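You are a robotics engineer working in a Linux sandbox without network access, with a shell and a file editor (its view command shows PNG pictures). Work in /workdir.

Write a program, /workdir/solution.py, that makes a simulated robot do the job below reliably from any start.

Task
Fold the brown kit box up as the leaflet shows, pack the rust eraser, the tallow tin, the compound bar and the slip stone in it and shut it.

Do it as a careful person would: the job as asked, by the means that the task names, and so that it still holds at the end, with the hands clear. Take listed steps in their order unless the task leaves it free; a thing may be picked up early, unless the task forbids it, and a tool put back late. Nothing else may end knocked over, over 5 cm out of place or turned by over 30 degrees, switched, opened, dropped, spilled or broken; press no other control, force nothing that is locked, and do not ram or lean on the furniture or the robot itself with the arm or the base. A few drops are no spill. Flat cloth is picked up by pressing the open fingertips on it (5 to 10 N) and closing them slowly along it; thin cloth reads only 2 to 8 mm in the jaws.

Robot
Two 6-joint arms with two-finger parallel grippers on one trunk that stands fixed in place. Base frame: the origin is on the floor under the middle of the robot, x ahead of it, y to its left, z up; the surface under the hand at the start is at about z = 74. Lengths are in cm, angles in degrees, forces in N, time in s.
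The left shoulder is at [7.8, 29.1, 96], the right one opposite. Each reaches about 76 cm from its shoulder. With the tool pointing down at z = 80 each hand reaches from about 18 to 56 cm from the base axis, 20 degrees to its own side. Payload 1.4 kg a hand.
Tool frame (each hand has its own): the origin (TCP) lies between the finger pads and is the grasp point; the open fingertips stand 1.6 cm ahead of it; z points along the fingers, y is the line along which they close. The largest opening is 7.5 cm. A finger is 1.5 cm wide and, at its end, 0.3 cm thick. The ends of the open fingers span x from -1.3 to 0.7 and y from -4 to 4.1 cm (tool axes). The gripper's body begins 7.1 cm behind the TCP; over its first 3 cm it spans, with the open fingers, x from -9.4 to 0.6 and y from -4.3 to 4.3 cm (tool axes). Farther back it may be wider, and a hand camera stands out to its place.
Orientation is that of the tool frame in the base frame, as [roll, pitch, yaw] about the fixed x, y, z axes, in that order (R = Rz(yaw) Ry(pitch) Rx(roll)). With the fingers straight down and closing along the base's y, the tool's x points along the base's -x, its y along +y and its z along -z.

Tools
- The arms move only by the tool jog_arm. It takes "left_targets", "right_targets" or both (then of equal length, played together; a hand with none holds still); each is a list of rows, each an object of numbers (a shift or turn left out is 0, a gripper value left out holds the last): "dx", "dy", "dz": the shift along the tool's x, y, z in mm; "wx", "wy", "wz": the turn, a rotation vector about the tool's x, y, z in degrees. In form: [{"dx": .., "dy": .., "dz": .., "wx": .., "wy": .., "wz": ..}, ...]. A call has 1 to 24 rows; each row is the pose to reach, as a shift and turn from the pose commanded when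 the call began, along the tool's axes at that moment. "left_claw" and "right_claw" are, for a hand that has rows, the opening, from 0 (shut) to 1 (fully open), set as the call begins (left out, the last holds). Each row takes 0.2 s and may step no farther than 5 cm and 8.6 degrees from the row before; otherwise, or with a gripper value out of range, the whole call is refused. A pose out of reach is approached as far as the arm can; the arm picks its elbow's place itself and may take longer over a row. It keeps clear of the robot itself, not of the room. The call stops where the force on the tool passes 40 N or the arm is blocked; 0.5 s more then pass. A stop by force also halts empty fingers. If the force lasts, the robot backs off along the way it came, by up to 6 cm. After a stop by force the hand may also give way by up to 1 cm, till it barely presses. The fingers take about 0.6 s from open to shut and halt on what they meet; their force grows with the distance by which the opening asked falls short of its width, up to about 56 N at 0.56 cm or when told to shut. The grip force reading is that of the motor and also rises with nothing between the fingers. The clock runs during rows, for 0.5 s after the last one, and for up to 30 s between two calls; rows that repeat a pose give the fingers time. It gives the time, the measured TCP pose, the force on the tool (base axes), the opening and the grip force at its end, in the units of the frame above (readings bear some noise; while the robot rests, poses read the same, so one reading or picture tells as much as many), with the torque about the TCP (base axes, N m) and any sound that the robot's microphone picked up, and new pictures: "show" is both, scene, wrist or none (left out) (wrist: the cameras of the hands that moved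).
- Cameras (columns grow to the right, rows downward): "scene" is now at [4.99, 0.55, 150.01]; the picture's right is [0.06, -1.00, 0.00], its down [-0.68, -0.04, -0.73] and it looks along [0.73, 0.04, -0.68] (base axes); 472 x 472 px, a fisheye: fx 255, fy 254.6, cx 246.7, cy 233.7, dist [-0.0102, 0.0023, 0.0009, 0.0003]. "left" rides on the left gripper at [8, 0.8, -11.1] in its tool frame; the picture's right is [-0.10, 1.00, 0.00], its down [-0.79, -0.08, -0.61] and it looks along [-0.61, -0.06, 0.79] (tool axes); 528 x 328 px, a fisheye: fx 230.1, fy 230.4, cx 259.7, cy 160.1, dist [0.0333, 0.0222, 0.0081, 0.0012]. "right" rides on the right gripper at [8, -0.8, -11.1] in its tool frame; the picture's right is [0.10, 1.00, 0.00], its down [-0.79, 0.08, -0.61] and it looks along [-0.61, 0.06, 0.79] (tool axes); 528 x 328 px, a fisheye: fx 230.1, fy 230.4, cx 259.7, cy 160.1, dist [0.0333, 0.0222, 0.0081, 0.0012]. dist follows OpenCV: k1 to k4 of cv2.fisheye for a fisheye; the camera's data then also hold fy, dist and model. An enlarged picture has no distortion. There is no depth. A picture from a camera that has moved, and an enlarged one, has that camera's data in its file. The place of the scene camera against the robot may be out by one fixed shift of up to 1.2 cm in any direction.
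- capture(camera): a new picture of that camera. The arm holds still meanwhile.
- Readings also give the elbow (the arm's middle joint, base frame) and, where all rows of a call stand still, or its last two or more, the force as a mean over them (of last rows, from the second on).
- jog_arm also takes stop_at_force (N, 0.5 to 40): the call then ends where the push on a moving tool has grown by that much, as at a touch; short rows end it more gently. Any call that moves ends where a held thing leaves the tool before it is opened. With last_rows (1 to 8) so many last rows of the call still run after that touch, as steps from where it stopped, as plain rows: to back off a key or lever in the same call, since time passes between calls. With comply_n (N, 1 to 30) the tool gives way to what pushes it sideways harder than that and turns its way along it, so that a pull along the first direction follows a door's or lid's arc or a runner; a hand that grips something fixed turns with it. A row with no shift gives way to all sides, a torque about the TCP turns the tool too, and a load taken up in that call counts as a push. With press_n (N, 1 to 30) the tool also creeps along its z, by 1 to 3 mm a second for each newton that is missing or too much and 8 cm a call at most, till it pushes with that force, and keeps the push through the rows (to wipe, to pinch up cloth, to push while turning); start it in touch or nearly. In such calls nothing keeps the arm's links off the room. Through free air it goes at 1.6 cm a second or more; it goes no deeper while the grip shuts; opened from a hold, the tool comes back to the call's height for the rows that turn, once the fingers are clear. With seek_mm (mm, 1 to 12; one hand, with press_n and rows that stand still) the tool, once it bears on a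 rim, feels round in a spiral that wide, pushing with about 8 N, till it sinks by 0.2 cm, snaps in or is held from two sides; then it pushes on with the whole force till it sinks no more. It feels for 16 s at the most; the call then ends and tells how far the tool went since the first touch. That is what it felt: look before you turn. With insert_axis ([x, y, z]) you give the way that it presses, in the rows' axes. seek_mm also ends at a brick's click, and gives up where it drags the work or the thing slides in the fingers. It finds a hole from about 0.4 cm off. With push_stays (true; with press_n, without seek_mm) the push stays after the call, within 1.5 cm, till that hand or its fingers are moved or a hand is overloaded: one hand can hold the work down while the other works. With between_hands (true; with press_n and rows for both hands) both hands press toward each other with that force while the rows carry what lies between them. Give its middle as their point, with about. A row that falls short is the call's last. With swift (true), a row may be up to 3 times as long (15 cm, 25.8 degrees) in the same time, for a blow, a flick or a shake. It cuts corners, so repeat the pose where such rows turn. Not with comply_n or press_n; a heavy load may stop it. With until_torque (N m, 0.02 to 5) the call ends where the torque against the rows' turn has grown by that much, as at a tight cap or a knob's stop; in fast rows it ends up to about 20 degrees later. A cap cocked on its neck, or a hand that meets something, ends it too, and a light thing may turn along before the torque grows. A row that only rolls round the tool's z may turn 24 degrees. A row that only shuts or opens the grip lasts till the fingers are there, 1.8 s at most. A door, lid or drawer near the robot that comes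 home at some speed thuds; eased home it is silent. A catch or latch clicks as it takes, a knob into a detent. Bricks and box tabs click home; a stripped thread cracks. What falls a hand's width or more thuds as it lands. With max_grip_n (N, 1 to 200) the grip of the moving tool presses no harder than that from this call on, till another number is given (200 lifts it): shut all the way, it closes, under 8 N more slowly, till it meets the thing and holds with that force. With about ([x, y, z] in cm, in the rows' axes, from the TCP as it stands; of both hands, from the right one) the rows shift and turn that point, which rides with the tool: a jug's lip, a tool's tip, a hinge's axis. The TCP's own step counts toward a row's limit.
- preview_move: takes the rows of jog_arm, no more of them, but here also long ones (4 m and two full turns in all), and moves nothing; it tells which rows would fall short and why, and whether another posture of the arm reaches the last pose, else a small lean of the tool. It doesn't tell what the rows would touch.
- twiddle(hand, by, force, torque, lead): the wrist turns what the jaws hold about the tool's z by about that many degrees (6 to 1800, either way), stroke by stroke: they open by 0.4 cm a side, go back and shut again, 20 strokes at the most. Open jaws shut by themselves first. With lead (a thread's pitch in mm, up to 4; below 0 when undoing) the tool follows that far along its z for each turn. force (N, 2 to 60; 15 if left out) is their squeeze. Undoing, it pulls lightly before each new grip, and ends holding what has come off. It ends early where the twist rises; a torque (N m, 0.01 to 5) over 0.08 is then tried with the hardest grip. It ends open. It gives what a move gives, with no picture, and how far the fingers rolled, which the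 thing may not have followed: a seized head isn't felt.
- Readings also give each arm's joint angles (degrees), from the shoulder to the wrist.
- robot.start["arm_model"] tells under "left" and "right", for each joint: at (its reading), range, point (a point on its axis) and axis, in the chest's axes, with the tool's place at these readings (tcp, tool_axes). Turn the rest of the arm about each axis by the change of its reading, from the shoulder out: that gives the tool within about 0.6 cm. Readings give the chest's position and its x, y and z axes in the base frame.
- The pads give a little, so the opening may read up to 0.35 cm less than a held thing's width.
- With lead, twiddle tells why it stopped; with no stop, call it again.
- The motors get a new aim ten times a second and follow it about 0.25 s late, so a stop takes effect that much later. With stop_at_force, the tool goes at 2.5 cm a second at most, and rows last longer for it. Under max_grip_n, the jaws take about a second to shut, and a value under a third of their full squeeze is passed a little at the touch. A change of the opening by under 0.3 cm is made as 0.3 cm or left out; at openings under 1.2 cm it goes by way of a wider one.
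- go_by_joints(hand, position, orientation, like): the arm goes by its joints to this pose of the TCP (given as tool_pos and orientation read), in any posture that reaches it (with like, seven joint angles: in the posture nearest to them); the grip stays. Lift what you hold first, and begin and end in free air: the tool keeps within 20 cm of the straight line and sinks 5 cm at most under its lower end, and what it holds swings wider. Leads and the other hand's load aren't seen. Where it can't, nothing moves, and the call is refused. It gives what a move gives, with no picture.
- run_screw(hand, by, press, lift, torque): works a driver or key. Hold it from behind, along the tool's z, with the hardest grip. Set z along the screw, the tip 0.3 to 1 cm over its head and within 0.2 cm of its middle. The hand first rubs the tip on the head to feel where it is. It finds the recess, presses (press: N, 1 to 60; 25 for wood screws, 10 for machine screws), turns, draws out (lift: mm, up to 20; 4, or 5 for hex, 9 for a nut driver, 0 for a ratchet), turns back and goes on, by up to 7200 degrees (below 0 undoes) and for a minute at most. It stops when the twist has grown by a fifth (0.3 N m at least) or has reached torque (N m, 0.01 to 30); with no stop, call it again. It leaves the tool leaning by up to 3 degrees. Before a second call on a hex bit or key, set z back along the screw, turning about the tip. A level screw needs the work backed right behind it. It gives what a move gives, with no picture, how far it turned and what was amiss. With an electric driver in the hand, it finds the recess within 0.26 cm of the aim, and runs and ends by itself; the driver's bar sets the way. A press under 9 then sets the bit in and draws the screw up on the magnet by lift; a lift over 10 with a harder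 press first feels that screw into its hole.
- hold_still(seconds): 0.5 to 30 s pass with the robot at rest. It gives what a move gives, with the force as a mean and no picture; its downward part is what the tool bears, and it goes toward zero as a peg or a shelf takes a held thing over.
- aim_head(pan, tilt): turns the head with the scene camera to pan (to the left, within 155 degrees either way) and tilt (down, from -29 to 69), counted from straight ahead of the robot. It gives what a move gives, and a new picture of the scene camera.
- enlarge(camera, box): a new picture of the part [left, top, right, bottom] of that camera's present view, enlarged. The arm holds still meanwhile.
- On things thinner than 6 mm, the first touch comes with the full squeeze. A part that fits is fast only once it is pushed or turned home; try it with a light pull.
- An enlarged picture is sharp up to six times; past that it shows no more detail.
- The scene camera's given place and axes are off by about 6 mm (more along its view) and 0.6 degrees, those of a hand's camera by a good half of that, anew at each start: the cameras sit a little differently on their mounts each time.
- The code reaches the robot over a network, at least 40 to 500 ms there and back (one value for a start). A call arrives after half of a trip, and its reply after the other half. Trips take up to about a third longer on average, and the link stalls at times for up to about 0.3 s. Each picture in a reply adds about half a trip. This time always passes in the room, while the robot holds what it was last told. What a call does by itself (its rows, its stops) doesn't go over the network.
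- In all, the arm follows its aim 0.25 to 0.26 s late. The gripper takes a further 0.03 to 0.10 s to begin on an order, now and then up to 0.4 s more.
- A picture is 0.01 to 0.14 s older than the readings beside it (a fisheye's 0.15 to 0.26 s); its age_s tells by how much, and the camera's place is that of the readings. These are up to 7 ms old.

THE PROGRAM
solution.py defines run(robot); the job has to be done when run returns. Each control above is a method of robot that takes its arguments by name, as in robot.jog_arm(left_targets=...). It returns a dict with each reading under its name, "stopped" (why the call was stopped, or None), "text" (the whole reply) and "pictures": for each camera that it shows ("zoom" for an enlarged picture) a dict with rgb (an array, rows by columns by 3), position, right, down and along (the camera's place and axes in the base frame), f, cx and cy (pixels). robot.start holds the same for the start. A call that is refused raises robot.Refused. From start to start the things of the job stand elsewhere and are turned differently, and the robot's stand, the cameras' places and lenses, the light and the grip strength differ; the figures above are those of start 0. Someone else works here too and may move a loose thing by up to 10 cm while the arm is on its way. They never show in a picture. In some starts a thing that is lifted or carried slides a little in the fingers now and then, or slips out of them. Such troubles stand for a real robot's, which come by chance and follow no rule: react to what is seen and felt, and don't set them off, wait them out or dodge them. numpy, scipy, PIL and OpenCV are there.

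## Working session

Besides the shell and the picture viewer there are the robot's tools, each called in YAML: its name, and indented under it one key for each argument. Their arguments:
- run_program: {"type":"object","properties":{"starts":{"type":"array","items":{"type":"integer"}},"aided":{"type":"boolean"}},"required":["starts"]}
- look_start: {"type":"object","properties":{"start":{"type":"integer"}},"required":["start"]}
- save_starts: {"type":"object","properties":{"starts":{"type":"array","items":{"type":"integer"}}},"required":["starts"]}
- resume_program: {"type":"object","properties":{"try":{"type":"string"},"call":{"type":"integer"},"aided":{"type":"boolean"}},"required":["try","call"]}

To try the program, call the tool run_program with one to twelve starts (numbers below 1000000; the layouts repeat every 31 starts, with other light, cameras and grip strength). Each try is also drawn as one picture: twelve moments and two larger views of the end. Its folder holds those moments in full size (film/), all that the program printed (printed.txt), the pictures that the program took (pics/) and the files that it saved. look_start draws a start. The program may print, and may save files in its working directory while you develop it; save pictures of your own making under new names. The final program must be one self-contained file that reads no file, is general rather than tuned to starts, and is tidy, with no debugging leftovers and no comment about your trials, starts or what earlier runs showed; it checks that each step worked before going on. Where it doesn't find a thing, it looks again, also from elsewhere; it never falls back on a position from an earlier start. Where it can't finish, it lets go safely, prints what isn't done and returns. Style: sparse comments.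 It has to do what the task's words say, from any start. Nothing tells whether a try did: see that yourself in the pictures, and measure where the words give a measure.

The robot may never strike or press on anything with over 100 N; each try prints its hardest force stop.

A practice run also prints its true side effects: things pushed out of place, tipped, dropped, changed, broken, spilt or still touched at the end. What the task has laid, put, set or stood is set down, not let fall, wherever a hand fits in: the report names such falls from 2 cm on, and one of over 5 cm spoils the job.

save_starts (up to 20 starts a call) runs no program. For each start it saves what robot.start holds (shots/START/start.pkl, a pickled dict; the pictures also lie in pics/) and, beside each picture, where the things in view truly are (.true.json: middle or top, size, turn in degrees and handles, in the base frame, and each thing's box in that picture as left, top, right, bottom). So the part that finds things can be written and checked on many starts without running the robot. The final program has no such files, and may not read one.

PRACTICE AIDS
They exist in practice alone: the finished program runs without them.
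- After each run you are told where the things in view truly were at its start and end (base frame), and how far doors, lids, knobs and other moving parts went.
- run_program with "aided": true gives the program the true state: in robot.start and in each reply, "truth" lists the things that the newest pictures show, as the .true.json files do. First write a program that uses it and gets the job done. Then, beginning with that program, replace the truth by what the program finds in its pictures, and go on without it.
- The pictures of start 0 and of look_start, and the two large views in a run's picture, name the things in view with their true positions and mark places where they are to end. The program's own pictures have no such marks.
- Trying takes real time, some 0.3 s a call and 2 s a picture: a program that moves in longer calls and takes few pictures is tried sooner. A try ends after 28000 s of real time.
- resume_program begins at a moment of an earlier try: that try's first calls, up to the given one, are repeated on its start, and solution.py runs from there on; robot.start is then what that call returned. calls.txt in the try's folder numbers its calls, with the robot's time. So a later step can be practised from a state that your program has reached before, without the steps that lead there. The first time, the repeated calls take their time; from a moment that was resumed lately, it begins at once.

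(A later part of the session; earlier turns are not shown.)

View /workdir/runs/089_start656/film.png

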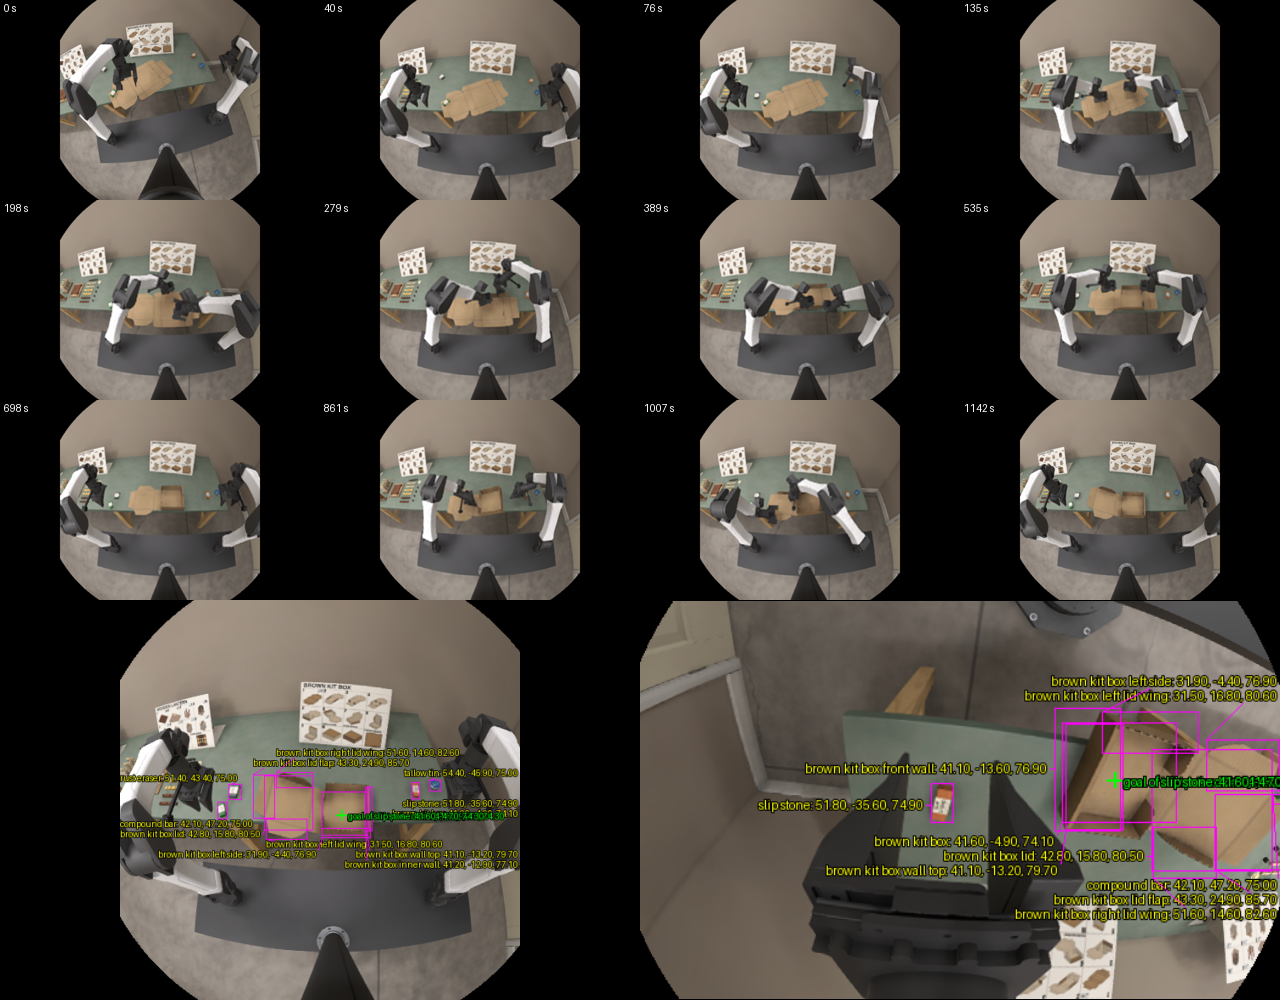

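```bash
cd /workdir; ls; wc -l src/*.py; cat src/g_fold.py
```

```text
ex
old
pics
runs
shots
solution.py
src
start0
tools
  227 src/a_core.py
  111 src/b_model.py
  215 src/c_see.py
   78 src/d_things.py
   78 src/dev.py
  166 src/e_hands.py
  191 src/f_carry.py
  395 src/g_fold.py
  217 src/h_job.py
 1678 total


def round_about(hinge, out, angle, radius, push=0, lag=0, up=UP):
    """A point on the circle round a crease, from out toward up, and a push along the circle."""
    (s, c), (sp, cp) = sincos(angle), sincos(angle + lag)
    return hinge + radius * (out * c + up * s), push * (up * cp - out * sp)


class Folder(Carrier):
    """Folds the creases. s is 1 for the far side of the box and -1 for the near one, e 1 for its back, -1 for its front."""

    def clamp(self, arm, s, v, force=0):
        """Takes a standing side wall between the jaws, and presses it on the table."""
        B = self.box
        R = B.lean(arm, 32, 8 if B(s * SIDE, v, 0)[0] > 53 else -4 * s)
        self.go(arm, B(s * (SIDE + 0.2), v, 1.8), R, claw=0.6)
        self.move({arm: [(B(s * SIDE, v, 1.5), R)] * 3}, claw=0)
        if force:
            self.move({arm: [(arm.tip(), R, -3 * UP), (arm.tip() - 0.5 * UP, R, -force * UP)]}, step=1.5)
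        self.st(arm, 'clamp')  #D

    def unclamp(self, arm):
        p, R = arm.tip(), arm.aim[1]
        self.move({arm: [(p, R)]})
        self.move({arm: [(p, R)] * 2 + [(p + 9 * UP, R)]}, claw=0.6)

    def tilt(self, arm, holder, hinge, out, top, force):
        """Breaks a crease: the holder keeps its panel down while the arm tips the clamped box up, and back."""
        start, R = arm.tip(), arm.aim[1]

        def tipped(angle, share=1):
            Q = turn(np.cross(UP, out), angle)
            return hinge + Q @ (start - hinge), Q @ R, Q @ UP * min(angle / 4, force) * share

        self.move({arm: [tipped(a) for a in (4, 8, 12, 20, top)]}, step=1.5)
        self.ang('tilt', 'scene'); self.st(arm, 'top')  #D
        self.wait(2)
        self.move({arm: [tipped(20, 0.4), tipped(10, 0)]}, step=1.5)
        p, Rh = holder.tip(), holder.aim[1]
        self.move({holder: [(p, Rh, -2 * UP), (p + 3 * UP + out, Rh), (p + 10 * UP + out, Rh)],
                   arm: [tipped(a, 0) for a in (10, 5, 0)]}, step=1.5)
        self.unclamp(arm)

    def catch(self, arm, rim, out, R, push):
        """Brings an open fingertip in along the table up against the card's rim; tells the tip and where it stopped."""
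        gap = np.clip(rim[0] - 22.3, 0.9, 1.5)
        pt, start = finger(R, out), rim + gap * out
        if start[0] > self.edge + 1.2:
            start[2], down = self.touch(arm, start, R, 3, pt, claw=1)[2], -2.5 * UP
        else:
            start[2], down = TABLE + (-0.3 if rim[0] < self.edge - 0.1 else 0.75), NONE
            self.go(arm, start + 2 * UP, R, pt, claw=1)
            self.move({arm: [(start, R)] * 2}, pt=pt, step=0.5)
            start[2] -= np.clip(arm.tip(pt)[2] - start[2], -0.6, 0.6)
        self.st(arm, 'down', pt)  #D
        self.move({arm: [(start, R, down), (start - gap * out, R, down - push * out)]}, pt=pt, step=0.6)
        self.st(arm, 'in', pt)  #D
        return pt, arm.tip(pt)

    def swing(self, arm, hinge, out, R, pt, radius, top, moment, up=UP):
        """Pushes a panel on round its crease, a little at a time, and harder where it doesn't give."""
        last, most = -90, 4 * moment
        for _ in range(18):
            x, z = (arm.tip(pt) - hinge) @ np.c_[out, up]
            angle = (np.degrees(np.arctan2(z, x)) + 90) % 360 - 90
            if angle > top - 4:
                break
            moment, last = min(moment * (1.15 if angle < last + 5 else 1), most), angle
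            target = min(angle + 18, top)
            p, force = round_about(hinge, out, target, radius, moment / max(np.hypot(x, z), radius), angle + 10 - target, up)
            if not self.move({arm: [(p, R, force)] * 2}, pt=pt, step=1.5) and self.reply['stopped']:
                break

    def fold_over(self, arm, crease, out, length, R, top, seconds):
        """Lifts a panel by its rim, lays it over by top and lets it spring back."""
        hinge, radius, lean = crease + 0.5 * UP, 0.72 * length, 0.9 * (R[:, 2] @ out) / R[2, 2]
        pt, tip = self.catch(arm, crease + (length - 0.3) * out, out, R, 4)
        felt = (tip - crease) @ out + lean - length
        if felt > -1.5:
            rows = [round_about(hinge + (felt - lean) * out - 1.2 * UP, out, a, length, push, 60 - a)
                    for a, push in ((15, 7), (30, 7.5), (45, 6.5), (60, 6))]
            self.move({arm: [(p, R, force) for p, force in rows]}, pt=pt, step=1)
            self.ang('lift', arm.name); self.st(arm, '60', pt)  #D
            hinge += min(felt, 1) / 2 * out
        self.swing(arm, hinge, out, R, pt, radius, top, 17)
        self.ang('over', arm.name); self.st(arm, 'over', pt)  #D
        self.wait(seconds)
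        rows = [round_about(hinge, out, a, radius, 1.5) for a in (top - 5, (top + 85) / 2, 90)]
        self.move({arm: [(p, R, force) for p, force in rows] + [(hinge + 2.5 * out + z * UP, R) for z in (5, 10)]}, pt=pt, step=1.5)

    def fold_aside(self, arm, s, crease, length, top, seconds):
        """The same for a panel at the box's side; where it stands out over the table's edge, the finger leans well under it."""
        x = crease[0] + s * length
        R = self.box.lean(arm, 35, -s * (np.clip(3 * (x - 19.5), 13, 25) if x < self.edge else 13), 15 * s)
        self.fold_over(arm, crease, self.box.way(s, 0, 0), length, R, top, seconds)

    def break_far_side(self):
        """Holds the far side down and lifts the rest of the blank by its near rim."""
        B, arm, holder = self.box, self.front, self.back
        out = B.way(-1, 0, 0)
        self.hold(holder, B(11.3, 2, CARD), B.lean(holder, 34, 10), 3 * out - 15 * UP)
        self.st(holder, 'hold')  #D
        R, length = B.lean(arm, 35, 13 if B.middle[0] > 39.5 else 6, -15), 2 * SIDE + WALL
        pt, tip = self.catch(arm, B(-SIDE - WALL, B.local(holder.tip())[1] - 1, 0), out, R, 5)

        def lifted(angle, along, across):
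            p, force = round_about(tip - length * out, out, angle, length, across)
            return p, R, force - along * unit(p - tip + length * out)

        self.move({arm: [lifted(0, 6, -2)] + [lifted(a, 6, min(0.3 + a / 8, 1.5)) for a in (2, 6, 12, 20, 28, 38)]}, pt=pt, step=1.5)
        self.ang('lift', 'scene'); self.st(arm, 'top', pt)  #D
        self.wait(2)
        self.move({arm: [lifted(25, 4, 0.5), lifted(15, 2, 0), (lifted(15, 0, 0)[0] + 2.5 * out, R)]}, pt=pt, step=2)
        self.leave(holder)

    def break_near_side(self):
        B, arm, holder = self.box, self.front, self.back
        self.hold(holder, B(-11.2, 2, CARD), B.lean(holder, 34, np.clip(2 * (B.middle[0] - 39), -5, 8)), -15 * UP)
        self.st(holder, 'hold')  #D
        self.clamp(arm, 1, -2)
        self.tilt(arm, holder, B(-SIDE, 0, 0), B.way(-1, 0, 0), 38, 2.5)

    def fold_side(self, s, top):
        B, arm, holder = self.box, self.front, self.back
        u = max(-3 * s, self.edge + 6 - B.middle[0])
        self.hold(holder, B(u, 4, CARD), B.lean(holder, 34, 10 if s > 0 else -7), B.way(3 * s, 0, -16))
        self.st(holder, 'hold')  #D
        self.fold_aside(arm, s, B(s * SIDE, -3.5, 0), WALL, top, 8)
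        self.leave(holder)
        self.angles.update({('ear', s, e): -15 for e in (-1, 1)})

    def fold_ear(self, s, e):
        """Sweeps the ear round with one finger, then pinches it against its wall."""
        B, (arm, holder) = self.box, (self.front, self.back)[::-e]
        self.clamp(holder, s, -3.4 * e, 14)
        R = B.lean(arm, 30, 0, 10 * (s > 0))
        hinge, out, inward = B(s * (SIDE + 0.2), e * EAR, 2.5), B.way(0, e, 0), B.way(-s, 0, 0)
        pt = finger(R, inward, 5.7)
        self.go(arm, round_about(hinge, out, -68, 5, up=inward)[0], R, claw=0)
        self.st(arm, 'ear'); self.ang('ear', 'scene')  #D
        self.move({arm: [(round_about(hinge, out, -20, 4.5, up=inward)[0], R)] * 2}, pt=pt, claw=5.7 / JAW, step=1.5)
        self.swing(arm, hinge, out, R, pt, 4, 130, 11, inward)
        self.ang('swept', arm.name); self.st(arm, 'swept', pt)  #D
        R = B.lean(arm, 30)
        self.move({arm: [(B(s * (SIDE - 0.6), e * 5, 2.8), R)] * 6}, claw=1.2 / JAW, step=1)
        self.ang('pinched', arm.name); self.st(arm, 'pinched')  #D
        self.move({arm: [(B(s * (SIDE - 2), e * v, z), R) for v, z in ((5, 3.5), (7, 5.5), (8, 9))]}, claw=1, step=1)
        self.unclamp(holder)

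    def break_front(self):
        B, arm, holder = self.box, self.back, self.front
        self.hold(holder, B(self.axis(), -10.5, CARD), B.lean(holder, 35), -15 * UP)
        self.st(holder, 'hold')  #D
        self.clamp(arm, -1, 4)
        self.tilt(arm, holder, B(0, -END, 0), B.way(0, -1, 0), 34, 3)

    def axis(self):
        """Where across the box it can be pressed on without tipping over the table's edge."""
        return max(0, self.edge + 7 - self.box.middle[0])

    def lift_front(self, arm):
        """Lifts the flat front wall by its rim; it stays up by a third."""
        B = self.box
        out, R = B.way(0, -1, 0), B.square(arm, 25)
        pt = finger(R, out)
        start = self.touch(arm, B(0, -22, 0), R, 2, pt, claw=1)
        hinge = B(0, -END, start[2] - TABLE)
        rows = [round_about(hinge - 1.2 * UP, out, a, 10.6, 3.5, max(55 - a, 0)) for a in range(15, 76, 10)]
        self.move({arm: [(start, R, -UP), (hinge + 10.9 * out, R, -2 * out - UP)] + [(p, R, force) for p, force in rows]},
                  pt=pt, step=1.5)
        self.move({arm: [(p, R) for p, _ in rows[-2:-5:-1]] + [(B(0, -22, 8), R), (B(0, -22, 13), R)]}, pt=pt)

    def roll_front(self, arm):
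        """Stands the front wall up and rolls the inner wall over the ears, pushing near the creases so that both fold."""
        B = self.box
        out, R = B.way(0, -1, 0), B.square(arm, 35)
        pt = finger(R, -out) - 0.3 * R.T @ out
        low = [(B(0, v, z), B.square(arm, 27)) for v, z in ((-21.5, 7), (-21.5, 4.1), (-16.2, 4.1))]
        rows = [round_about(B(0, -END, 0.5), out, a, 8.3, push) for a, push in ((45, 1.5), (60, 2.5), (75, 3), (90, 3.5))]
        self.go(arm, *low[0], pt, claw=1, over=13)
        if not self.move({arm: low + [(p, R, force) for p, force in rows]}, pt=pt, step=1.2):
            self.leave(arm, aside=3 * out)
            return False
        self.ang('up', arm.name); self.st(arm, 'up', pt)  #D
        for angle, v in ((100, -8.4), (120, -8.4), (150, -8.6), (170, -9)):
            p, force = round_about(B(0, v, 6), out, angle, 2.8, 9)
            self.move({arm: [(p, R, force)] * 2}, pt=pt, step=1)
            if angle > 140: self.ang('rolled', arm.name); self.st(arm, 'rolled', pt)  #D
        return True

    def gather_front(self, arm, stages):
        """One finger keeps the front wall upright while the other closes on the inner wall."""
        B = self.box
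        for width, side, down in stages:
            R = B.square(arm, side)
            pt = finger(R, B.way(0, -1, 0), width)
            self.move({arm: [(B(0, -9.3, 3), R, B.way(0, 2.5, -down))] * 2}, pt=pt, claw=width / JAW, step=1)
            self.ang('gather', arm.name); self.st(arm, 'gather', pt)  #D

    def pinch_front(self, arm):
        """Squeezes the inner wall's tabs along the floor to their slots; as the grip eases, a push draws them in."""
        B = self.box
        R = B.square(arm, 0)
        for width in (2.2, 2.6, 2.6, 3):
            self.move({arm: [(B(0, -8.2, 1.7), R, -4 * UP)] * 4}, claw=width / JAW, step=1, max_grip_n=200)
            for _ in range(2):
                if arm.width > 1.05:
                    self.move({arm: [(arm.tip(), R, -3 * UP)] * 10}, claw=0)
                    self.ang('shut', arm.name); self.st(arm, 'shut')  #D
            if arm.width < 1.05 and arm.tip()[2] < TABLE + 3.6:
                break
        for grip, force in ((30, 27), (22, 26), (16, 22), (11, 16)) * 2:
            if 'click' not in self.heard and 0.5 < arm.width < 1.05:
                self.move({arm: [(arm.tip(), R, -force * UP)] * 6}, claw=0, max_grip_n=grip)
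                self.ang('pinched', arm.name); self.st(arm, 'pinch')  #D
        p = arm.tip()
        self.move({arm: [(p, R, -5 * UP), (p, R)]})
        self.move({arm: [(p, R)] * 3}, claw=1, max_grip_n=200)
        if 'click' not in self.heard:
            self.move({arm: [(p + B.way(0, -1, 3), R), (p + B.way(0, -1.5, 6), R)]}, step=1.5)
        self.move({arm: [(arm.aim[0] + R @ TIP + 10 * UP, R)]})
        self.ang('released', arm.name)  #D

    def fold_front(self):
        B, arm, holder = self.box, self.front, self.back
        self.hold(holder, B(0, 3, CARD), B.lean(holder, 34), B.way(0, -3, -16))
        self.st(holder, 'hold')  #D
        sprung = self.angles.get('inner', 0) > 15
        if sprung:
            R = B.square(arm, 55)
            self.go(arm, B(0, -18, 3.3), R, finger(R, B.way(0, -1, 0)), claw=1, over=13)
            self.gather_front(arm, ((JAW, 55, 0), (5.8, 48, 1)))
        elif self.angles['front'] < 28:
            self.lift_front(arm)
        if sprung or self.roll_front(arm):
            self.gather_front(arm, ((4.6, 36, 4), (3.6, 15, 6), (2.8, 0, 5)))
            self.pinch_front(arm)
        self.leave(holder)

    def press_front(self):
        """Presses on the standing front wall's top."""
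        B, arm = self.box, self.front
        top, R = B(self.axis(), -8.35, WALL + CARD), B.lean(arm, 0, 8)
        self.go(arm, top + 1.5 * UP, R, claw=0)
        top += (top - arm.tip()) * (0.7, 0.7, 0)
        self.move({arm: [(top, R, -4 * UP)]}, step=0.5)
        self.st(arm, 'on top')  #D
        for force in (18, 30):
            if arm.tip()[2] > TABLE + 4.6 and 'click' not in self.heard:
                self.move({arm: [(arm.tip(), R, -force * UP)] * 3}, step=1.5)
                self.ang('pressed', arm.name); self.st(arm, 'pressed')  #D
        self.leave(arm)

    def fold_back(self):
        """Folds the back wall's crease by standing the tray up on it."""
        B, arm, holder = self.box, self.front, self.back
        self.hold(holder, B(-1.2, 11.2, CARD), B.square(holder, 48), B.way(0, -2, -20))
        self.st(holder, 'hold')  #D
        hinge, out, R = B(0, END, 0), B.way(0, -1, 0), B.square(arm, 55)
        self.go(arm, B(0, -11, 3), R, claw=0)
        self.move({arm: [(B(0, -9, 3), R, -5 * out)]}, step=0.7)
        self.st(arm, 'on')  #D
        x, z = (arm.tip() - hinge) @ np.c_[out, UP]

        def tipped(angle, across, along=6):
            p, force = round_about(hinge, out, angle + np.degrees(np.arctan2(z, x)), np.hypot(x, z), across)
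            return p, B.square(arm, 55 - 0.45 * angle), force - along * unit(p - hinge)

        self.move({arm: [tipped(a, min(a / 3, 2.2)) for a in (0, 3, 8, 15, 30, 45)]}, step=1.5)
        self.ang('45', 'scene'); self.st(arm, '45'); self.st(holder, 'h')  #D
        self.move({arm: [tipped(a, 1.8) for a in (60, 75, 88)]}, step=1.5)
        self.ang('88', 'scene'); self.st(arm, '88'); self.st(holder, 'h')  #D
        self.move({arm: [tipped(a, (a - 50) / 40) for a in (80, 60, 45, 30, 20)] + [tipped(20, 0, 0), (B(0, -12, 10), R)]}, step=1.5)
        self.ang('free', 'scene')  #D
        self.leave(holder, aside=-4 * out)
        self.park(holder)
        self.rock_back()

    def rock_back(self):
        """Brings the tray, which may stay tipped up on the folded back crease, down on the table."""
        B, arm = self.box, self.front
        R = B.square(arm, 5)
        arc = [round_about(B(self.axis(), END, CARD), B.way(0, -1, 0), a, 6)[0] for a in (55, 35, 20, 4)]
        self.go(arm, arc[0], R, claw=0, over=17)
        self.move({arm: [(p, R) for p in arc[1:]] + [(arc[-1], R, -2 * UP)]}, step=0.7)
        self.leave(arm, 14)

    def break_wing(self, s):
        B, arm, holder = self.box, self.front, self.back
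        self.hold(holder, B(s * 10.5, 24, CARD), B.lean(holder, 30, 10 if s > 0 else -3), -15 * UP)
        self.st(holder, 'hold')  #D
        self.clamp(arm, -s, 2.5)
        self.tilt(arm, holder, B(s * WING, 0, 0), B.way(s, 0, 0), 38, 2)

    def break_flap(self):
        B, arm, holder = self.box, self.front, self.back
        self.hold(holder, B(0, 32, CARD), B.lean(holder, 30), -15 * UP)
        self.st(holder, 'hold')  #D
        self.clamp(arm, -1, 2.5)
        self.tilt(arm, holder, B(0, FLAP, 0), B.way(0, 1, 0), 34, 1.5)

    def hold_lid(self, u, push):
        """Presses the lid, which hovers on the folded back crease, down on the table."""
        B, arm = self.box, self.front
        hinge, out = B(max(u, self.edge + 5 - B.middle[0]), END, CARD), B.way(0, 1, 0)
        R = B.square(arm, 22, np.clip(3 * (hinge[0] - 41), 0, 12))
        arc = [round_about(hinge, out, a, 9.7)[0] for a in (50, 35, 20, 8, 1)]
        self.go(arm, arc[0], R, claw=0, over=15)
        self.move({arm: [(p, R) for p in arc[1:]] + [(arc[-1], R, -4 * UP)]}, step=0.7)
        self.move({arm: [(arm.tip(), R, push - 16 * UP)]})
        self.st(arm, 'hold'); self.ang('lid held', 'scene')  #D

    def free_lid(self):
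        B, arm = self.box, self.front
        R, hinge = arm.aim[1], B(B.local(arm.tip())[0], END, CARD)
        arc = [round_about(hinge, B.way(0, 1, 0), a, norm(arm.tip() - hinge))[0] for a in (0, 10, 25, 45)]
        self.move({arm: [(arc[0], R, -3 * UP)] + [(p, R) for p in arc[1:]] + [(arc[-1] + 8 * UP, R)]}, step=1.5)
        self.rock_back()

    def fold_wing(self, s):
        B, arm = self.box, self.back
        self.hold_lid(-3 * s, B.way(3 * s, 0, 0))
        self.fold_aside(arm, s, B(s * WING, 25, 0), 4.66, 166, 2)
        self.park(arm)
        self.free_lid()

    def fold_flap(self, top):
        B, arm = self.box, self.back
        self.hold_lid(0, B.way(0, 3, 0))
        self.fold_over(arm, B(0, FLAP, 0), B.way(0, 1, 0), 4.6, B.square(arm, 25), top, 0.5)
        self.park(arm)
        self.free_lid()

    def behind_lid(self, wall, lid, along, push, side, drag=0):
        """A way for the back hand: on the lid's outside, along from its crease, with the creases at these angles."""
        B, (s, c), (sl, cl) = self.box, sincos(wall), sincos(wall + lid)
        return (B(0, END + WALL * c + along * cl + 0.4 * sl, CARD / 2 + WALL * s + along * sl - 0.4 * cl), B.square(self.back, side),
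                B.way(0, drag * cl - push * sl, drag * sl + push * cl))

    def raise_lid(self):
        """Stands the back wall up with the lid on it, and breaks the lid's crease."""
        B, arm, holder, way = self.box, self.back, self.front, self.behind_lid
        self.hold(holder, B(0, -1, CARD), B.square(holder, 30), B.way(0, 2, -16))
        self.st(holder, 'hold')  #D
        R = B.square(arm, 62)
        self.go(arm, B(0, 34, 2.5), R, claw=0, over=16)
        self.move({arm: [(B(0, 28, 2.5), R), way(20, 3, 14, 1.5, 66), way(35, 5, 13.5, 1.5, 70)]
                   + [way(wall, 5, 13.5, 1.5, 70) for wall in (45, 60, 75, 90)]}, step=1.5)
        self.ang('90', 'scene'); self.st(arm, '90'); self.wl()  #D
        self.move({arm: [way(90, lid, 13.5, 2, 65) for lid in (15, 32)]}, step=1.5)
        self.ang('30', 'scene'); self.st(arm, '30'); self.wl()  #D
        self.wait(30)
        self.move({arm: [way(wall, 10, 13.5, 0, 70) for wall in (90, 70, 50, 35)] + [(B(0, 31, 13), R), (B(0, 31, 24), R)]})
        self.leave(holder)

    def on_lid(self, lid, along, side, push=0, up=0):
        """A way for the front hand: on the lid's outside, with the back wall upright."""
        B, (s, c) = self.box, sincos(lid)
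        return (B(0, END - CARD / 2 * (1 - c) - along * s, WALL + CARD / 2 * (1 + s) + along * c + up), B.square(self.front, side),
                B.way(0, push, -0.7 * (push > 0)))

    def shut_lid(self):
        """One hand brings the lid over; the other straddles its edge, steers the flap in and presses it home."""
        B, front, back, behind, on = self.box, self.front, self.back, self.behind_lid, self.on_lid
        pushing, sliding = finger(B.square(back, 30), B.way(0, -1, 0)), finger(B.square(front, 0), B.way(0, 1, 0))
        self.go(back, B(0, 31, 12), B.square(back, 66), pushing, claw=1, over=20)
        R = B.square(front, 60)
        self.go(front, B(0, -12, 4.5), R, claw=0)
        self.move({front: [(B(0, -9, 4.5), R)]}, step=0.7)
        self.st(front, 'stop')  #D
        self.move({back: [behind(*way) for way in ((32, 8, 13.5, 0, 70), (45, 12, 13.5, 0.3, 70), (70, 18, 13.5, 0.7, 70),
                                                   (90, 28, 12, 1.2, 52), (90, 40, 9.5, 1.5, 40), (90, 50, 7, 2, 32))]},
                  pt=pushing, step=1.5)
        self.ang('50', 'scene'); self.st(back, '50', pushing); self.wl()  #D
        self.move({back: [behind(90, 68, 6.6, 2.2, 28)]}, pt=pushing, step=1)
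        self.ang('68', 'zoom'); self.st(back, '68', pushing); self.wl()  #D
        self.move({front: [(B(0, -13, 5.5), R), (B(0, -14, 16), B.square(front, 20))]})
        self.move({front: [on(67, 11.4, 0, 0, up) for up in (6, 2, 0)]}, pt=sliding, claw=1, step=1)
        self.ang('on', 'scene'); self.st(front, 'on', sliding); self.wl()  #D
        self.move({front: [on(67, 10, 1, 2), on(67, 8.6, 4, 4)]}, pt=sliding, step=0.6)
        self.ang('folded', 'left'); self.st(front, 'folded', sliding); self.wl()  #D
        self.move({front: [on(74, 8.6, 11, 4), on(81, 8.6, 18, 4)]}, pt=sliding, step=0.6)
        self.ang('81', 'right'); self.st(front, '81', sliding); self.wl()  #D
        self.move({back: [behind(90, 84, 5, 4, 18)]}, pt=pushing, step=0.6)
        self.move({front: [on(82, 9.5, 8), on(82, 11, 0, 0, 1.5), on(82, 12, 0, 0, 5)]}, pt=sliding, step=0.8)
        self.ang('off', 'zoom'); self.st(back, 'off', pushing); self.wl()  #D
        R = B.square(front, 25)
        self.move({front: [(B(0, -5.5, 11), R)] * 3}, claw=0)
        self.move({front: [(B(0, -5.5, 8), R, -2 * UP), (B(0, -5.5, 5.8), R, -6 * UP)]}, step=0.7)
        self.ang('down', 'scene'); self.st(front, 'down')  #D
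        self.move({front: [(front.tip(), R, -12 * UP)] * 3})
        self.ang('12', 'scene'); self.st(front, '12')  #D
        self.wait(30)
        self.leave(back, aside=B.way(0, 8, 0), pt=pushing)
        self.leave(front, aside=B.way(0, -8, 0))
```

```bash
cd /workdir; cat src/h_job.py
```

```text
class Job(Folder):
    """The leaflet's steps in their order, each checked in a picture."""

    def prepare(self):
        self.first_look()
        self.find_things(self.things)
        print('edge', self.edge, 'leaflet', self.leaflet, 'box', self.box.middle, self.box.yaw, [t.place[:2] for t in self.things])  #D
        for _ in range(3):
            before = self.box
            good = self.calibrate_arms(3)
            print('calibration', good)  #D
            self.look()
            if min(good) >= 3 and norm(self.box.middle - before.middle) < 0.7:
                break
        else:
            raise Failed('the hand cameras do not make out the blank')
        self.y = -6 * self.box.lid
        self.make_room(self.things, (min(41, self.leaflet - 20), self.y), (self.near(), self.y))
        self.look()
        self.mark('room')  #D
        self.station(*[self.clear_of_edge(SIDE + WALL, 43.6)] * 2)
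        self.calibrate_arms(5)
        self.mark('ready')  #D

    def near(self):
        return min(max(41, self.edge + 12.5), self.leaflet - 17)

    def station(self, low, high):
        """Has the box square before the robot, between these distances."""
        x, y, _ = self.box.middle
        if not low - 0.6 < x < high + 0.6 or abs(y - self.y) > 3 or abs(self.box.yaw) > 5:
            self.shift(np.clip(x, low, high), self.y, (0, 20) if self.angles.get('front', 0) > 5 else (-11, 18))

    def clear_of_edge(self, rim, farthest):
        """A distance at which the near rim lies either well on the table or well over its edge."""
        if self.edge + rim + 3.2 < farthest:
            return min(max(41, self.edge + rim + 3.2), self.leaflet - 15.8)
        return min(41, self.edge + rim - 2.4)

    def achieve(self, name, rest, low, high, fold):
        """Folds a crease, which should then rest at rest, till it is seen between low and high."""
        for attempt in range(4):
            fold(attempt)
            self.angles[name] = rest
            self.look(name)
            if low - 2 * attempt <= self.angles[name] <= high:
                return
        raise Failed('the %s does not stay folded' % (name if isinstance(name, str) else name[0]))

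    def broken(self, name):
        """Tells whether a crease is seen to have taken a first set."""
        self.angles[name] = 13
        self.look(name, span=13)
        return self.angles[name] > 5

    def far_side(self, attempt):
        if attempt % 2 == 0 and self.angles.get(('side', 1), 0) < 76:
            x = self.clear_of_edge(SIDE + WALL, 43.6)
            for _ in range(3):
                self.station(x, x)
                self.break_far_side()
                if self.broken(('side', 1)):
                    break
        self.station(min(38, self.leaflet - 19), min(42, self.leaflet - 19))
        self.fold_side(1, 153 + 3 * attempt)

    def near_side(self, attempt):
        """Where the near side can stand out over the table's edge, a finger gets under it as it is."""
        if self.edge > 28:
            self.station(max(39.5, self.edge + 7), self.edge + 12)
        else:
            x = min(max(41, self.edge + 14.5), self.leaflet - 15)
            for _ in range(3 * (self.angles.get(('side', -1), 0) < 5)):
                self.station(x, x + 2)
                self.break_near_side()
                if self.broken(('side', -1)):
                    break
            self.station(x, x + 2)
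        self.fold_side(-1, 150 + 3 * attempt)

    def sides(self):
        self.achieve(('side', 1), 90, 85, 100, self.far_side)
        self.mark('far')  #D
        self.achieve(('side', -1), 90, 85, 100, self.near_side)
        self.mark('sides')  #D

    def ears(self):
        def ear(_):
            if s > 0:
                self.station(min(38, self.leaflet - 19), min(43, self.leaflet - 19))
            else:
                self.station(max(39, self.edge + 11.5), 52)
            self.fold_ear(s, e)

        for s, e in ((-1, -1), (1, -1), (1, 1), (-1, 1)):
            self.achieve(('ear', s, e), 90, 72, 115, ear)
        self.mark('ears')  #D

    def front_wall(self):
        x = max(min(41, self.leaflet - 17), self.edge + 8)
        for _ in range(3):
            self.station(x - 1, x + 2)
            self.break_front()
            if self.broken('front'):
                break
        self.mark('prefront')  #D
        self.lock_front(x)

    def lock_front(self, x):
        self.heard = ''
        for _ in range(6):
            if self.angles['front'] > 78:
                self.press_front()
            else:
                self.station(x - 1, x + 2)
                self.heard = ''
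                self.fold_front()
            self.look('front', guesses=[dict(zip(('front', 'top', 'inner'), a))
                                        for a in ((90, 83, 97), (50, 45, 55), (50, 50, 5), (30, 25, 25), (25, 0, 0))])
            if self.angles['front'] > 78 and 'click' in self.heard:
                self.angles.update({name: 90 for name in self.angles if name[0] == 'side' or name[::2] == ('ear', -1)}, front=90)
                self.mark('front')  #D
                return
        raise Failed('the front wall does not lock')

    def lid_creases(self):
        """Breaks the creases of the wings and the flap while the lid lies flat, then folds the back wall."""
        near, x = min(max(39, self.edge + 15), self.leaflet - 16), min(max(41, self.edge + 6), 43.5, self.leaflet - 17.5)
        creases = [(('wing', 1), x - 1, x + 1, lambda: self.break_wing(1)), ('flap', x - 1, x + 1, self.break_flap)]
        if self.edge < 28.25:
            creases.insert(0, (('wing', -1), near, 45, lambda: self.break_wing(-1)))
        for name, low, high, crease in creases:
            for _ in range(3):
                self.station(low, high)
                crease()
                if self.broken(name):
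                    break
        x = min(max(self.clear_of_edge(WING + 4.66, 43.3), self.edge + 6.5), 43.5)
        self.station(x - 0.2, x + 0.2)
        self.mark('creased')  #D
        self.achieve('back', 27, 15, 60, lambda _: self.fold_back())
        self.mark('back')  #D

    def lid_parts(self):
        for s in (1, -1):
            self.achieve(('wing', s), 96, 84, 125, lambda _: self.fold_wing(s))
        self.achieve('flap', 61, 50, 100, lambda attempt: self.fold_flap(117 + 6 * attempt))
        self.mark('flap')  #D
        self.angles['lid'] = 12
        self.achieve('back', 43, 33, 90, lambda _: self.raise_lid())
        self.mark('raised')  #D

    def packed(self, thing, slack=2):
        """Tells whether the thing lies in the tray, and leaves room at the walls for the lid's wings and flap."""
        s, c = np.abs(sincos(0 if thing.round else thing.yaw - self.box.yaw))
        reach = np.abs(self.box.local(thing.place)[:2]) + np.array([(c, s), (s, c)]) @ thing.size[:2] / 2
        return (reach < vec(8.8, 7.4) + slack).all()

    def pack(self):
        def quarter(arm):
            """A free quarter of the tray, on the side of the hand that brings the thing."""
            others = [t.place for t in self.things if t is not thing and self.packed(t)]
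            return min((self.box(u, v, CARD) for u in (3.9, -3.9) for v in (3.1, -2.9)),
                       key=lambda p: sum(9 * max(5.5 - norm(p - o), 0) for o in others) - arm.side * p[1] - 0.3 * p[0]), self.box.yaw

        for attempt in range(8):
            self.find_things(self.things)
            self.where()  #D
            left = [t for t in self.things if not self.packed(t, attempt // 3)]
            if not left:
                self.mark('packed')  #D
                return
            for thing in left:
                self.look()
                if not self.packed(thing):
                    self.make_room([thing])
                self.carry(thing, quarter)
        raise Failed('the %s is not in the box' % left[0].name)

    def shut(self):
        for _ in range(3):
            self.look()
            self.shut_lid()
            self.look('lid', guesses=[dict(back=90, lid=90, flap=90), dict(back=60, lid=45, flap=60)])
            if self.angles['back'] + self.angles['lid'] > 170:
                return
        raise Failed('the lid does not stay shut')

    def let_go(self):
        """Puts back what a hand carries, takes all push off and brings the hands clear."""
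        if self.load:
            arm, thing = self.load
            self.put(arm, thing, thing.place, thing.yaw)
        for arm in self.arms:
            self.move({arm: [(arm.tip(), arm.R)] * 3}, claw=0.6, max_grip_n=200)
        self.park()


def run(robot):
    job = Job(robot)
    steps = [('getting ready', job.prepare), ('the side walls', job.sides), ('the ears', job.ears),
             ('the front wall', job.front_wall), ('the back wall', job.lid_creases), ('the wings and the flap', job.lid_parts),
             ('packing', job.pack), ('shutting the lid', job.shut)]
    steps = steps[FIRST:]  #D
    for i, (_, step) in enumerate(steps):
        try:
            step()
        except (Failed, robot.Refused) as trouble:
            print('Stopped: %s. Not done: %s.' % (trouble, ', '.join(name for name, _ in steps[i:])))
            try:
                job.let_go()
            except (Failed, robot.Refused) as trouble:
                print('The hands may not be clear: %s.' % trouble)
            return
    print('The box is folded, packed and shut.')
```

```bash
cd /workdir; cat src/a_core.py src/b_model.py
```

```text
import numpy as np
import cv2
from scipy.ndimage import binary_fill_holes
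from scipy.optimize import least_squares
from scipy.spatial.transform import Rotation as Rot

# Lengths are in cm, angles in degrees, forces in N. A pose is (place, axes).
TABLE = 74.0
UP = np.array([0., 0., 1.])
NONE = np.zeros(3)
TIP = np.array([-0.25, 0., 1.6])            # middle of the fingertips, tool frame
JAW = 7.5
JOINTS = [0, 1, 3, 4, 5, 6]                 # the third joint is fixed
STIFFNESS = np.radians([8000, 8000, 8000, 1000, 1000, 1000])    # N cm per degree
FRICTION = np.array([45., 55., 80., 10., 10., 7.])              # N cm
SPARE = np.array([(4, -4), (4, -4), (38, -4), (4, -4), (4, -4), (4, -4)])   # off the joints' ends, and the elbow bent
GRIP = 35


class Failed(Exception):
    pass


def vec(*a):
    return np.array(a, float)


def norm(v):
    return np.linalg.norm(v, axis=-1)


def unit(v):
    return np.asarray(v, float) / max(norm(v), 1e-9)


def sincos(angle):
    return np.sin(np.radians(angle)), np.cos(np.radians(angle))


def wrap(angle, period=360):
    return (angle + period / 2) % period - period / 2


def bearing(v):
    return np.degrees(np.arctan2(v[1], v[0]))


def turn(axis, angle):
    x, y, z = unit(axis)
    k = np.array([[0, -z, y], [z, 0, -x], [-y, x, 0]])
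    s, c = sincos(angle)
    return np.eye(3) + s * k + (1 - c) * k @ k


def spin(vector):
    return turn(vector, norm(vector))


def rotvec(R):
    return np.degrees(Rot.from_matrix(R).as_rotvec())


def frame(z, x):
    """Tool axes with the fingers along z and the camera toward x."""
    z = unit(z)
    x = unit(x - z * (z @ x))
    return np.c_[x, np.cross(z, x), z]


def compose(a, b):
    return a[0] + a[1] @ b[0], a[1] @ b[1]


def invert(a):
    return -a[1].T @ a[0], a[1].T


class Chain:
    """An arm's kinematics."""

    def __init__(self, at, limits, points, axes, home):
        self.at, self.limits, self.points, self.axes, self.home = at, limits, points, axes, home

    def bent(self, error):
        """The same arm with offsets in its joints, and its foot shifted and turned."""
        R = spin(error[9:12])
        t = self.points[0] + error[6:9] - R @ self.points[0]
        return Chain(self.at - error[:6], self.limits, self.points @ R.T + t, self.axes @ R.T, compose((t, R), self.home))

    def fk(self, q):
        R, t, points, axes = np.eye(3), NONE, [], []
        for point, axis, angle in zip(self.points, self.axes, q - self.at):
            points.append(R @ point + t)
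            axes.append(R @ unit(axis))
            Q = turn(axes[-1], angle)
            R, t = Q @ R, Q @ (t - points[-1]) + points[-1]
        return R @ self.home[0] + t, R @ self.home[1], np.array(points), np.array(axes)

    def ik(self, p, R, q, pt=NONE, spare=0):
        """Joints that bring pt to its place in the pose (p, R), and how many cm and degrees they fall short."""
        low, high = (self.limits + spare).T
        for weight in (15, 2):
            for _ in range(40):
                c, Rc, points, axes = self.fk(q)
                tip = c + Rc @ pt
                error = np.r_[p + R @ pt - tip, weight * np.radians(rotvec(R @ Rc.T))]
                J = np.vstack([np.cross(axes, tip - points).T, weight * axes.T])
                for _ in range(2):
                    step = np.degrees(np.linalg.solve(J.T @ J + 0.03 * weight * np.eye(6), J.T @ error))
                    J[:, (q <= low) & (step < 0) | (q >= high) & (step > 0)] = 0
                q = np.clip(q + step * min(1, 25 / max(np.abs(step).max(), 1e-9)), low, high)
                if np.abs(step).max() < 0.02:
                    break
            if norm(error) < 0.05:
                break
        return q, norm(error[:3]), np.degrees(norm(error[3:]) / weight)


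class Arm:
    """One arm: as the motors read it (told), as it truly stands (true), and what it was last asked."""

    def __init__(self, name, model, chest):
        self.name, self.side = name, 1 if name == 'left' else -1
        home = np.array(model['tcp']) + chest, Rot.from_matrix(np.array(model['tool_axes']).T).as_matrix()
        at, limits, points, axes = (np.array(model[k], float)[JOINTS] for k in ('at', 'range', 'point', 'axis'))
        self.told = self.true = Chain(at, limits, points + chest, axes, home)
        self.mount = NONE, np.eye(3)
        self.lead = 9.2                     # much farther ahead of the hand, a command counts as blocked

    def read(self, reply):
        self.reading = (vec(*reply[self.name + '_tool_pos']),
                        Rot.from_euler('xyz', reply[self.name + '_orientation'], degrees=True).as_matrix())
        self.q = self.told.ik(*self.reading, np.array(reply[self.name + '_joint angles'])[JOINTS])[0]
        self.p, self.R = self.true.fk(self.q)[:2]
        self.width = reply[self.name + '_grip_width']

    def settle(self):
        self.command = self.reading
        self.aim = self.p, self.R, NONE

    def tip(self, pt=TIP):
        return self.p + self.R @ pt

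    def loaded(self, p, R, force, pt, q):
        """The pose to command so that the soft joints rest at (p, R) while pt pushes with force."""
        q = self.true.ik(p, R, q, pt, SPARE)[0]
        p0, R0, points, axes = self.true.fk(q)
        give = np.cross(axes, p0 + R0 @ pt - points) @ force / STIFFNESS
        give *= min(1, self.lead / max(norm(self.true.fk(q + give)[0] - p0), 1e-9))
        return self.told.fk(np.clip(q + give, self.told.limits[:, 0] + 1, self.told.limits[:, 1] - 1))[:2], q

    def force(self, pt=TIP):
        """The push at pt, from how far the joints have given."""
        give = self.told.ik(*self.command, self.q)[0] - self.q
        _, _, points, axes = self.true.fk(self.q)
        J = np.cross(axes, self.tip(pt) - points)
        return np.linalg.lstsq(J / FRICTION[:, None], give * STIFFNESS / FRICTION, rcond=None)[0]

    def path(self, ways, pt, step):
        """Rows through the ways (place of pt, axes, push), each as (command, aim)."""
        rows, q = [], self.q
        command, (p, R, force) = self.command, self.aim
        for way in ways:
            start, end, end_force = p + R @ pt, way[0], way[2] if len(way) > 2 else NONE
            swing = rotvec(R.T @ way[1])
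            n = int(max(norm(end - start) / step, norm(swing) / 8, norm(end_force - force) / (2 * step))) + 1
            for t in np.arange(1, n + 1) / n:
                Rt = R @ spin(swing * t)
                aim = start + (end - start) * t - Rt @ pt, Rt, force + (end_force - force) * t
                pose, q = self.loaded(*aim, pt, q)
                shift, twist = pose[0] - command[0], rotvec(command[1].T @ pose[1])
                parts = int(max(norm(shift) / 4.9, norm(twist) / 8.4)) + 1
                rows += [((command[0] + shift * k, command[1] @ spin(twist * k)), aim)
                         for k in np.arange(1, parts + 1) / parts]
                command = pose
            p, R, force = aim
        return rows


class Body:
    """The robot: both arms, moved along ways with a chosen push."""

    def __init__(self, robot):
        self.robot, self.reply, self.heard = robot, robot.start, ''
        self.arms = self.left, self.right = [
            Arm(name, self.reply['arm_model'][name], vec(*self.reply['chest position'])) for name in ('left', 'right')]
        for arm in self.arms:
            arm.read(self.reply)
            arm.settle()

    def call(self, name, **args):
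        reply = getattr(self.robot, name)(**args)
        self.heard += str(reply.get('heard') or '')
        if 'left_tool_pos' in reply:
            self.reply = reply
            for arm in self.arms:
                arm.read(reply)
        return reply

    def move(self, ways, pt=TIP, step=2.5, claw=None, show=None, **options):
        """Plays {arm: ways} together; tells whether all of it was reached."""
        rows = {arm: arm.path(w, pt[arm] if isinstance(pt, dict) else pt, step) for arm, w in ways.items()}
        n = max(map(len, rows.values()))
        whole = True
        for first in range(0, n, 24):
            args, last = dict(options), min(first + 24, n)
            if show and last == n:
                args['show'] = show
            for arm, path in rows.items():
                path += path[-1:] * (n - len(path))
                p0, R0 = arm.command
                steps = [np.r_[R0.T @ (p - p0) * 10, rotvec(R0.T @ R)].tolist() for (p, R), _ in path[first:last]]
                args[arm.name + '_targets'] = [dict(zip(('dx', 'dy', 'dz', 'wx', 'wy', 'wz'), s)) for s in steps]
                if claw is not None:
                    args[arm.name + '_claw'] = float(claw)
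            reply = self.call('jog_arm', **args)
            for arm in self.arms:
                if reply['stopped'] or arm.name + ' hand out of reach' in reply['text']:
                    arm.settle()
                    whole = False
                    if arm.name + ' hand): the arm was blocked (hand' in str(reply['stopped']):
                        arm.lead = max(arm.lead - 0.4, 7.6)
                elif arm in rows:
                    arm.command, arm.aim = rows[arm][last - 1]
            if not whole:
                break
        return whole


# The blank, laid flat: u runs across it, v from the front wall to the lid, from the middle of the base.
SIDE, END, WALL = 9.64, 8.66, 5.52          # the base's creases and the walls' height
EAR, WING, LID, FLAP = 8.32, 9.19, 14.17, 30.46
CARD = 0.3


def strip(v0, v1, half0, half1=None):
    return [(-half0, v0), (half0, v0), (half1 or half0, v1), (-(half1 or half0), v1)]


def make_panels():
    """name: (parent, a point on its crease, the way out from the crease, outline)"""
    panels = {
        'base': (None, (0, 0), (0, 1), strip(-END, END, SIDE)),
        'front': ('base', (0, -END), (0, -1), strip(-END, -LID, 9.6)),
        'top': ('front', (0, -LID), (0, -1), strip(-LID, -14.84, 9.4)),
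        'inner': ('top', (0, -14.84), (0, -1), strip(-14.84, -20.2, 9.2)),
        'back': ('base', (0, END), (0, 1), strip(END, LID, 9.6)),
        'lid': ('back', (0, LID), (0, 1), strip(LID, FLAP, WING)),
        'flap': ('lid', (0, FLAP), (0, 1), strip(FLAP, 35.05, 8.8, 7.6))}
    wing = [(WING, 14.7), (10.3, 15), (11.5, 16), (12.7, 17.5), (13.85, 19.8), (13.85, 27.7), (WING, 29.5)]
    ear = [(9.9, EAR), (15, EAR), (15, 12.1), (14.1, 14.15), (9.9, 14.15)]
    for s in (-1, 1):
        side = [(s * SIDE, -EAR), (s * 15.2, -EAR), (s * 15.2, EAR), (s * SIDE, EAR)]
        panels['side', s] = 'base', (s * SIDE, 0), (s, 0), side
        panels['wing', s] = 'lid', (s * WING, 0), (s, 0), [(s * u, v) for u, v in wing]
        for e in (-1, 1):
            panels['ear', s, e] = ('side', s), (0, e * EAR), (0, e), [(s * u, e * v) for u, v in ear]
    return panels


PANELS = make_panels()


def make_edges():
    """Points along all outlines, the outlines' directions there, and each panel's share of them."""
    points, ways, parts = [], [], {}
    for name, (_, _, _, corners) in PANELS.items():
        corners, first = np.c_[corners, np.full(len(corners), CARD / 2)], len(points)
        for a, b in zip(corners, np.roll(corners, -1, 0)):
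            n = int(norm(b - a) / 0.6) + 1
            points += [a + (b - a) * i / n for i in range(n)]
            ways += [unit(b - a)] * n
        parts[name] = slice(first, len(points))
    return np.array([points, ways, np.tile(UP, (len(ways), 1))]), parts


EDGES, PARTS = make_edges()


def outline(pose, angles):
    """The outlines' points, directions and face normals in the room, with the creases at these angles."""
    poses, edges = {None: pose}, np.empty_like(EDGES)
    for name, (parent, point, out, _) in PANELS.items():
        t, R = poses[parent]
        if angles.get(name):
            point, Q = vec(*point, CARD / 2), turn((out[1], -out[0], 0), angles[name])
            t, R = compose((t, R), (point - Q @ point, Q))
        poses[name] = t, R
        edges[:, PARTS[name]] = EDGES[:, PARTS[name]] @ R.T
        edges[0, PARTS[name]] += t
    return edges


def fill(image, pixels):
    """Paints the panels, given by their outlines' pixels."""
    pixels = np.int32(np.clip(pixels, -2000, 2000) * 16)
    for part in PARTS.values():
        cv2.fillConvexPoly(image, pixels[part], 1, shift=4)
    return image


def lying(x, y, yaw, lid=1):
    """The pose of a box on the table, with its lid to the left (1) or to the right (-1)."""
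    return vec(x, y, TABLE), turn(UP, yaw) * (1, lid, 1)


class Box:
    """Places, directions and tool axes in the box's frame; u points away from the robot."""

    def __init__(self, pose):
        self.pose = self.middle, self.R = pose
        self.yaw, self.lid = bearing(self.R[:, 0]), 1 if np.linalg.det(self.R) > 0 else -1

    def __call__(self, u, v, z):
        return self.middle + self.R @ vec(u, v, z)

    def way(self, u, v, z):
        return self.R @ vec(u, v, z)

    def local(self, p):
        return (p - self.middle) @ self.R

    def lean(self, arm, side, out=0, yaw=0):
        """Jaws along u. The hand leans to its own side; out and yaw tilt and turn the fingers toward +u."""
        s = -arm.side * self.lid
        (ss, cs), (so, co), (sy, cy) = sincos(side), sincos(out), sincos(yaw)
        ahead, across = self.way(sy, s * cy, 0), self.way(cy, -s * sy, 0)
        return frame((ahead * ss - UP * cs) * co + across * so, -ahead * cs - UP * ss)

    def square(self, arm, side, out=0):
        """Jaws along v, with the camera toward the robot."""
        (ss, cs), (so, co) = sincos(side), sincos(out)
        return frame(self.way(so, -arm.side * self.lid * ss * co, -cs * co), self.way(-1, 0, 0))


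def finger(R, way, width=JAW):
    """The tip of the open finger that stands toward way."""
    return TIP + vec(0, width / 2 * np.sign(R[:, 1] @ way), 0)
```

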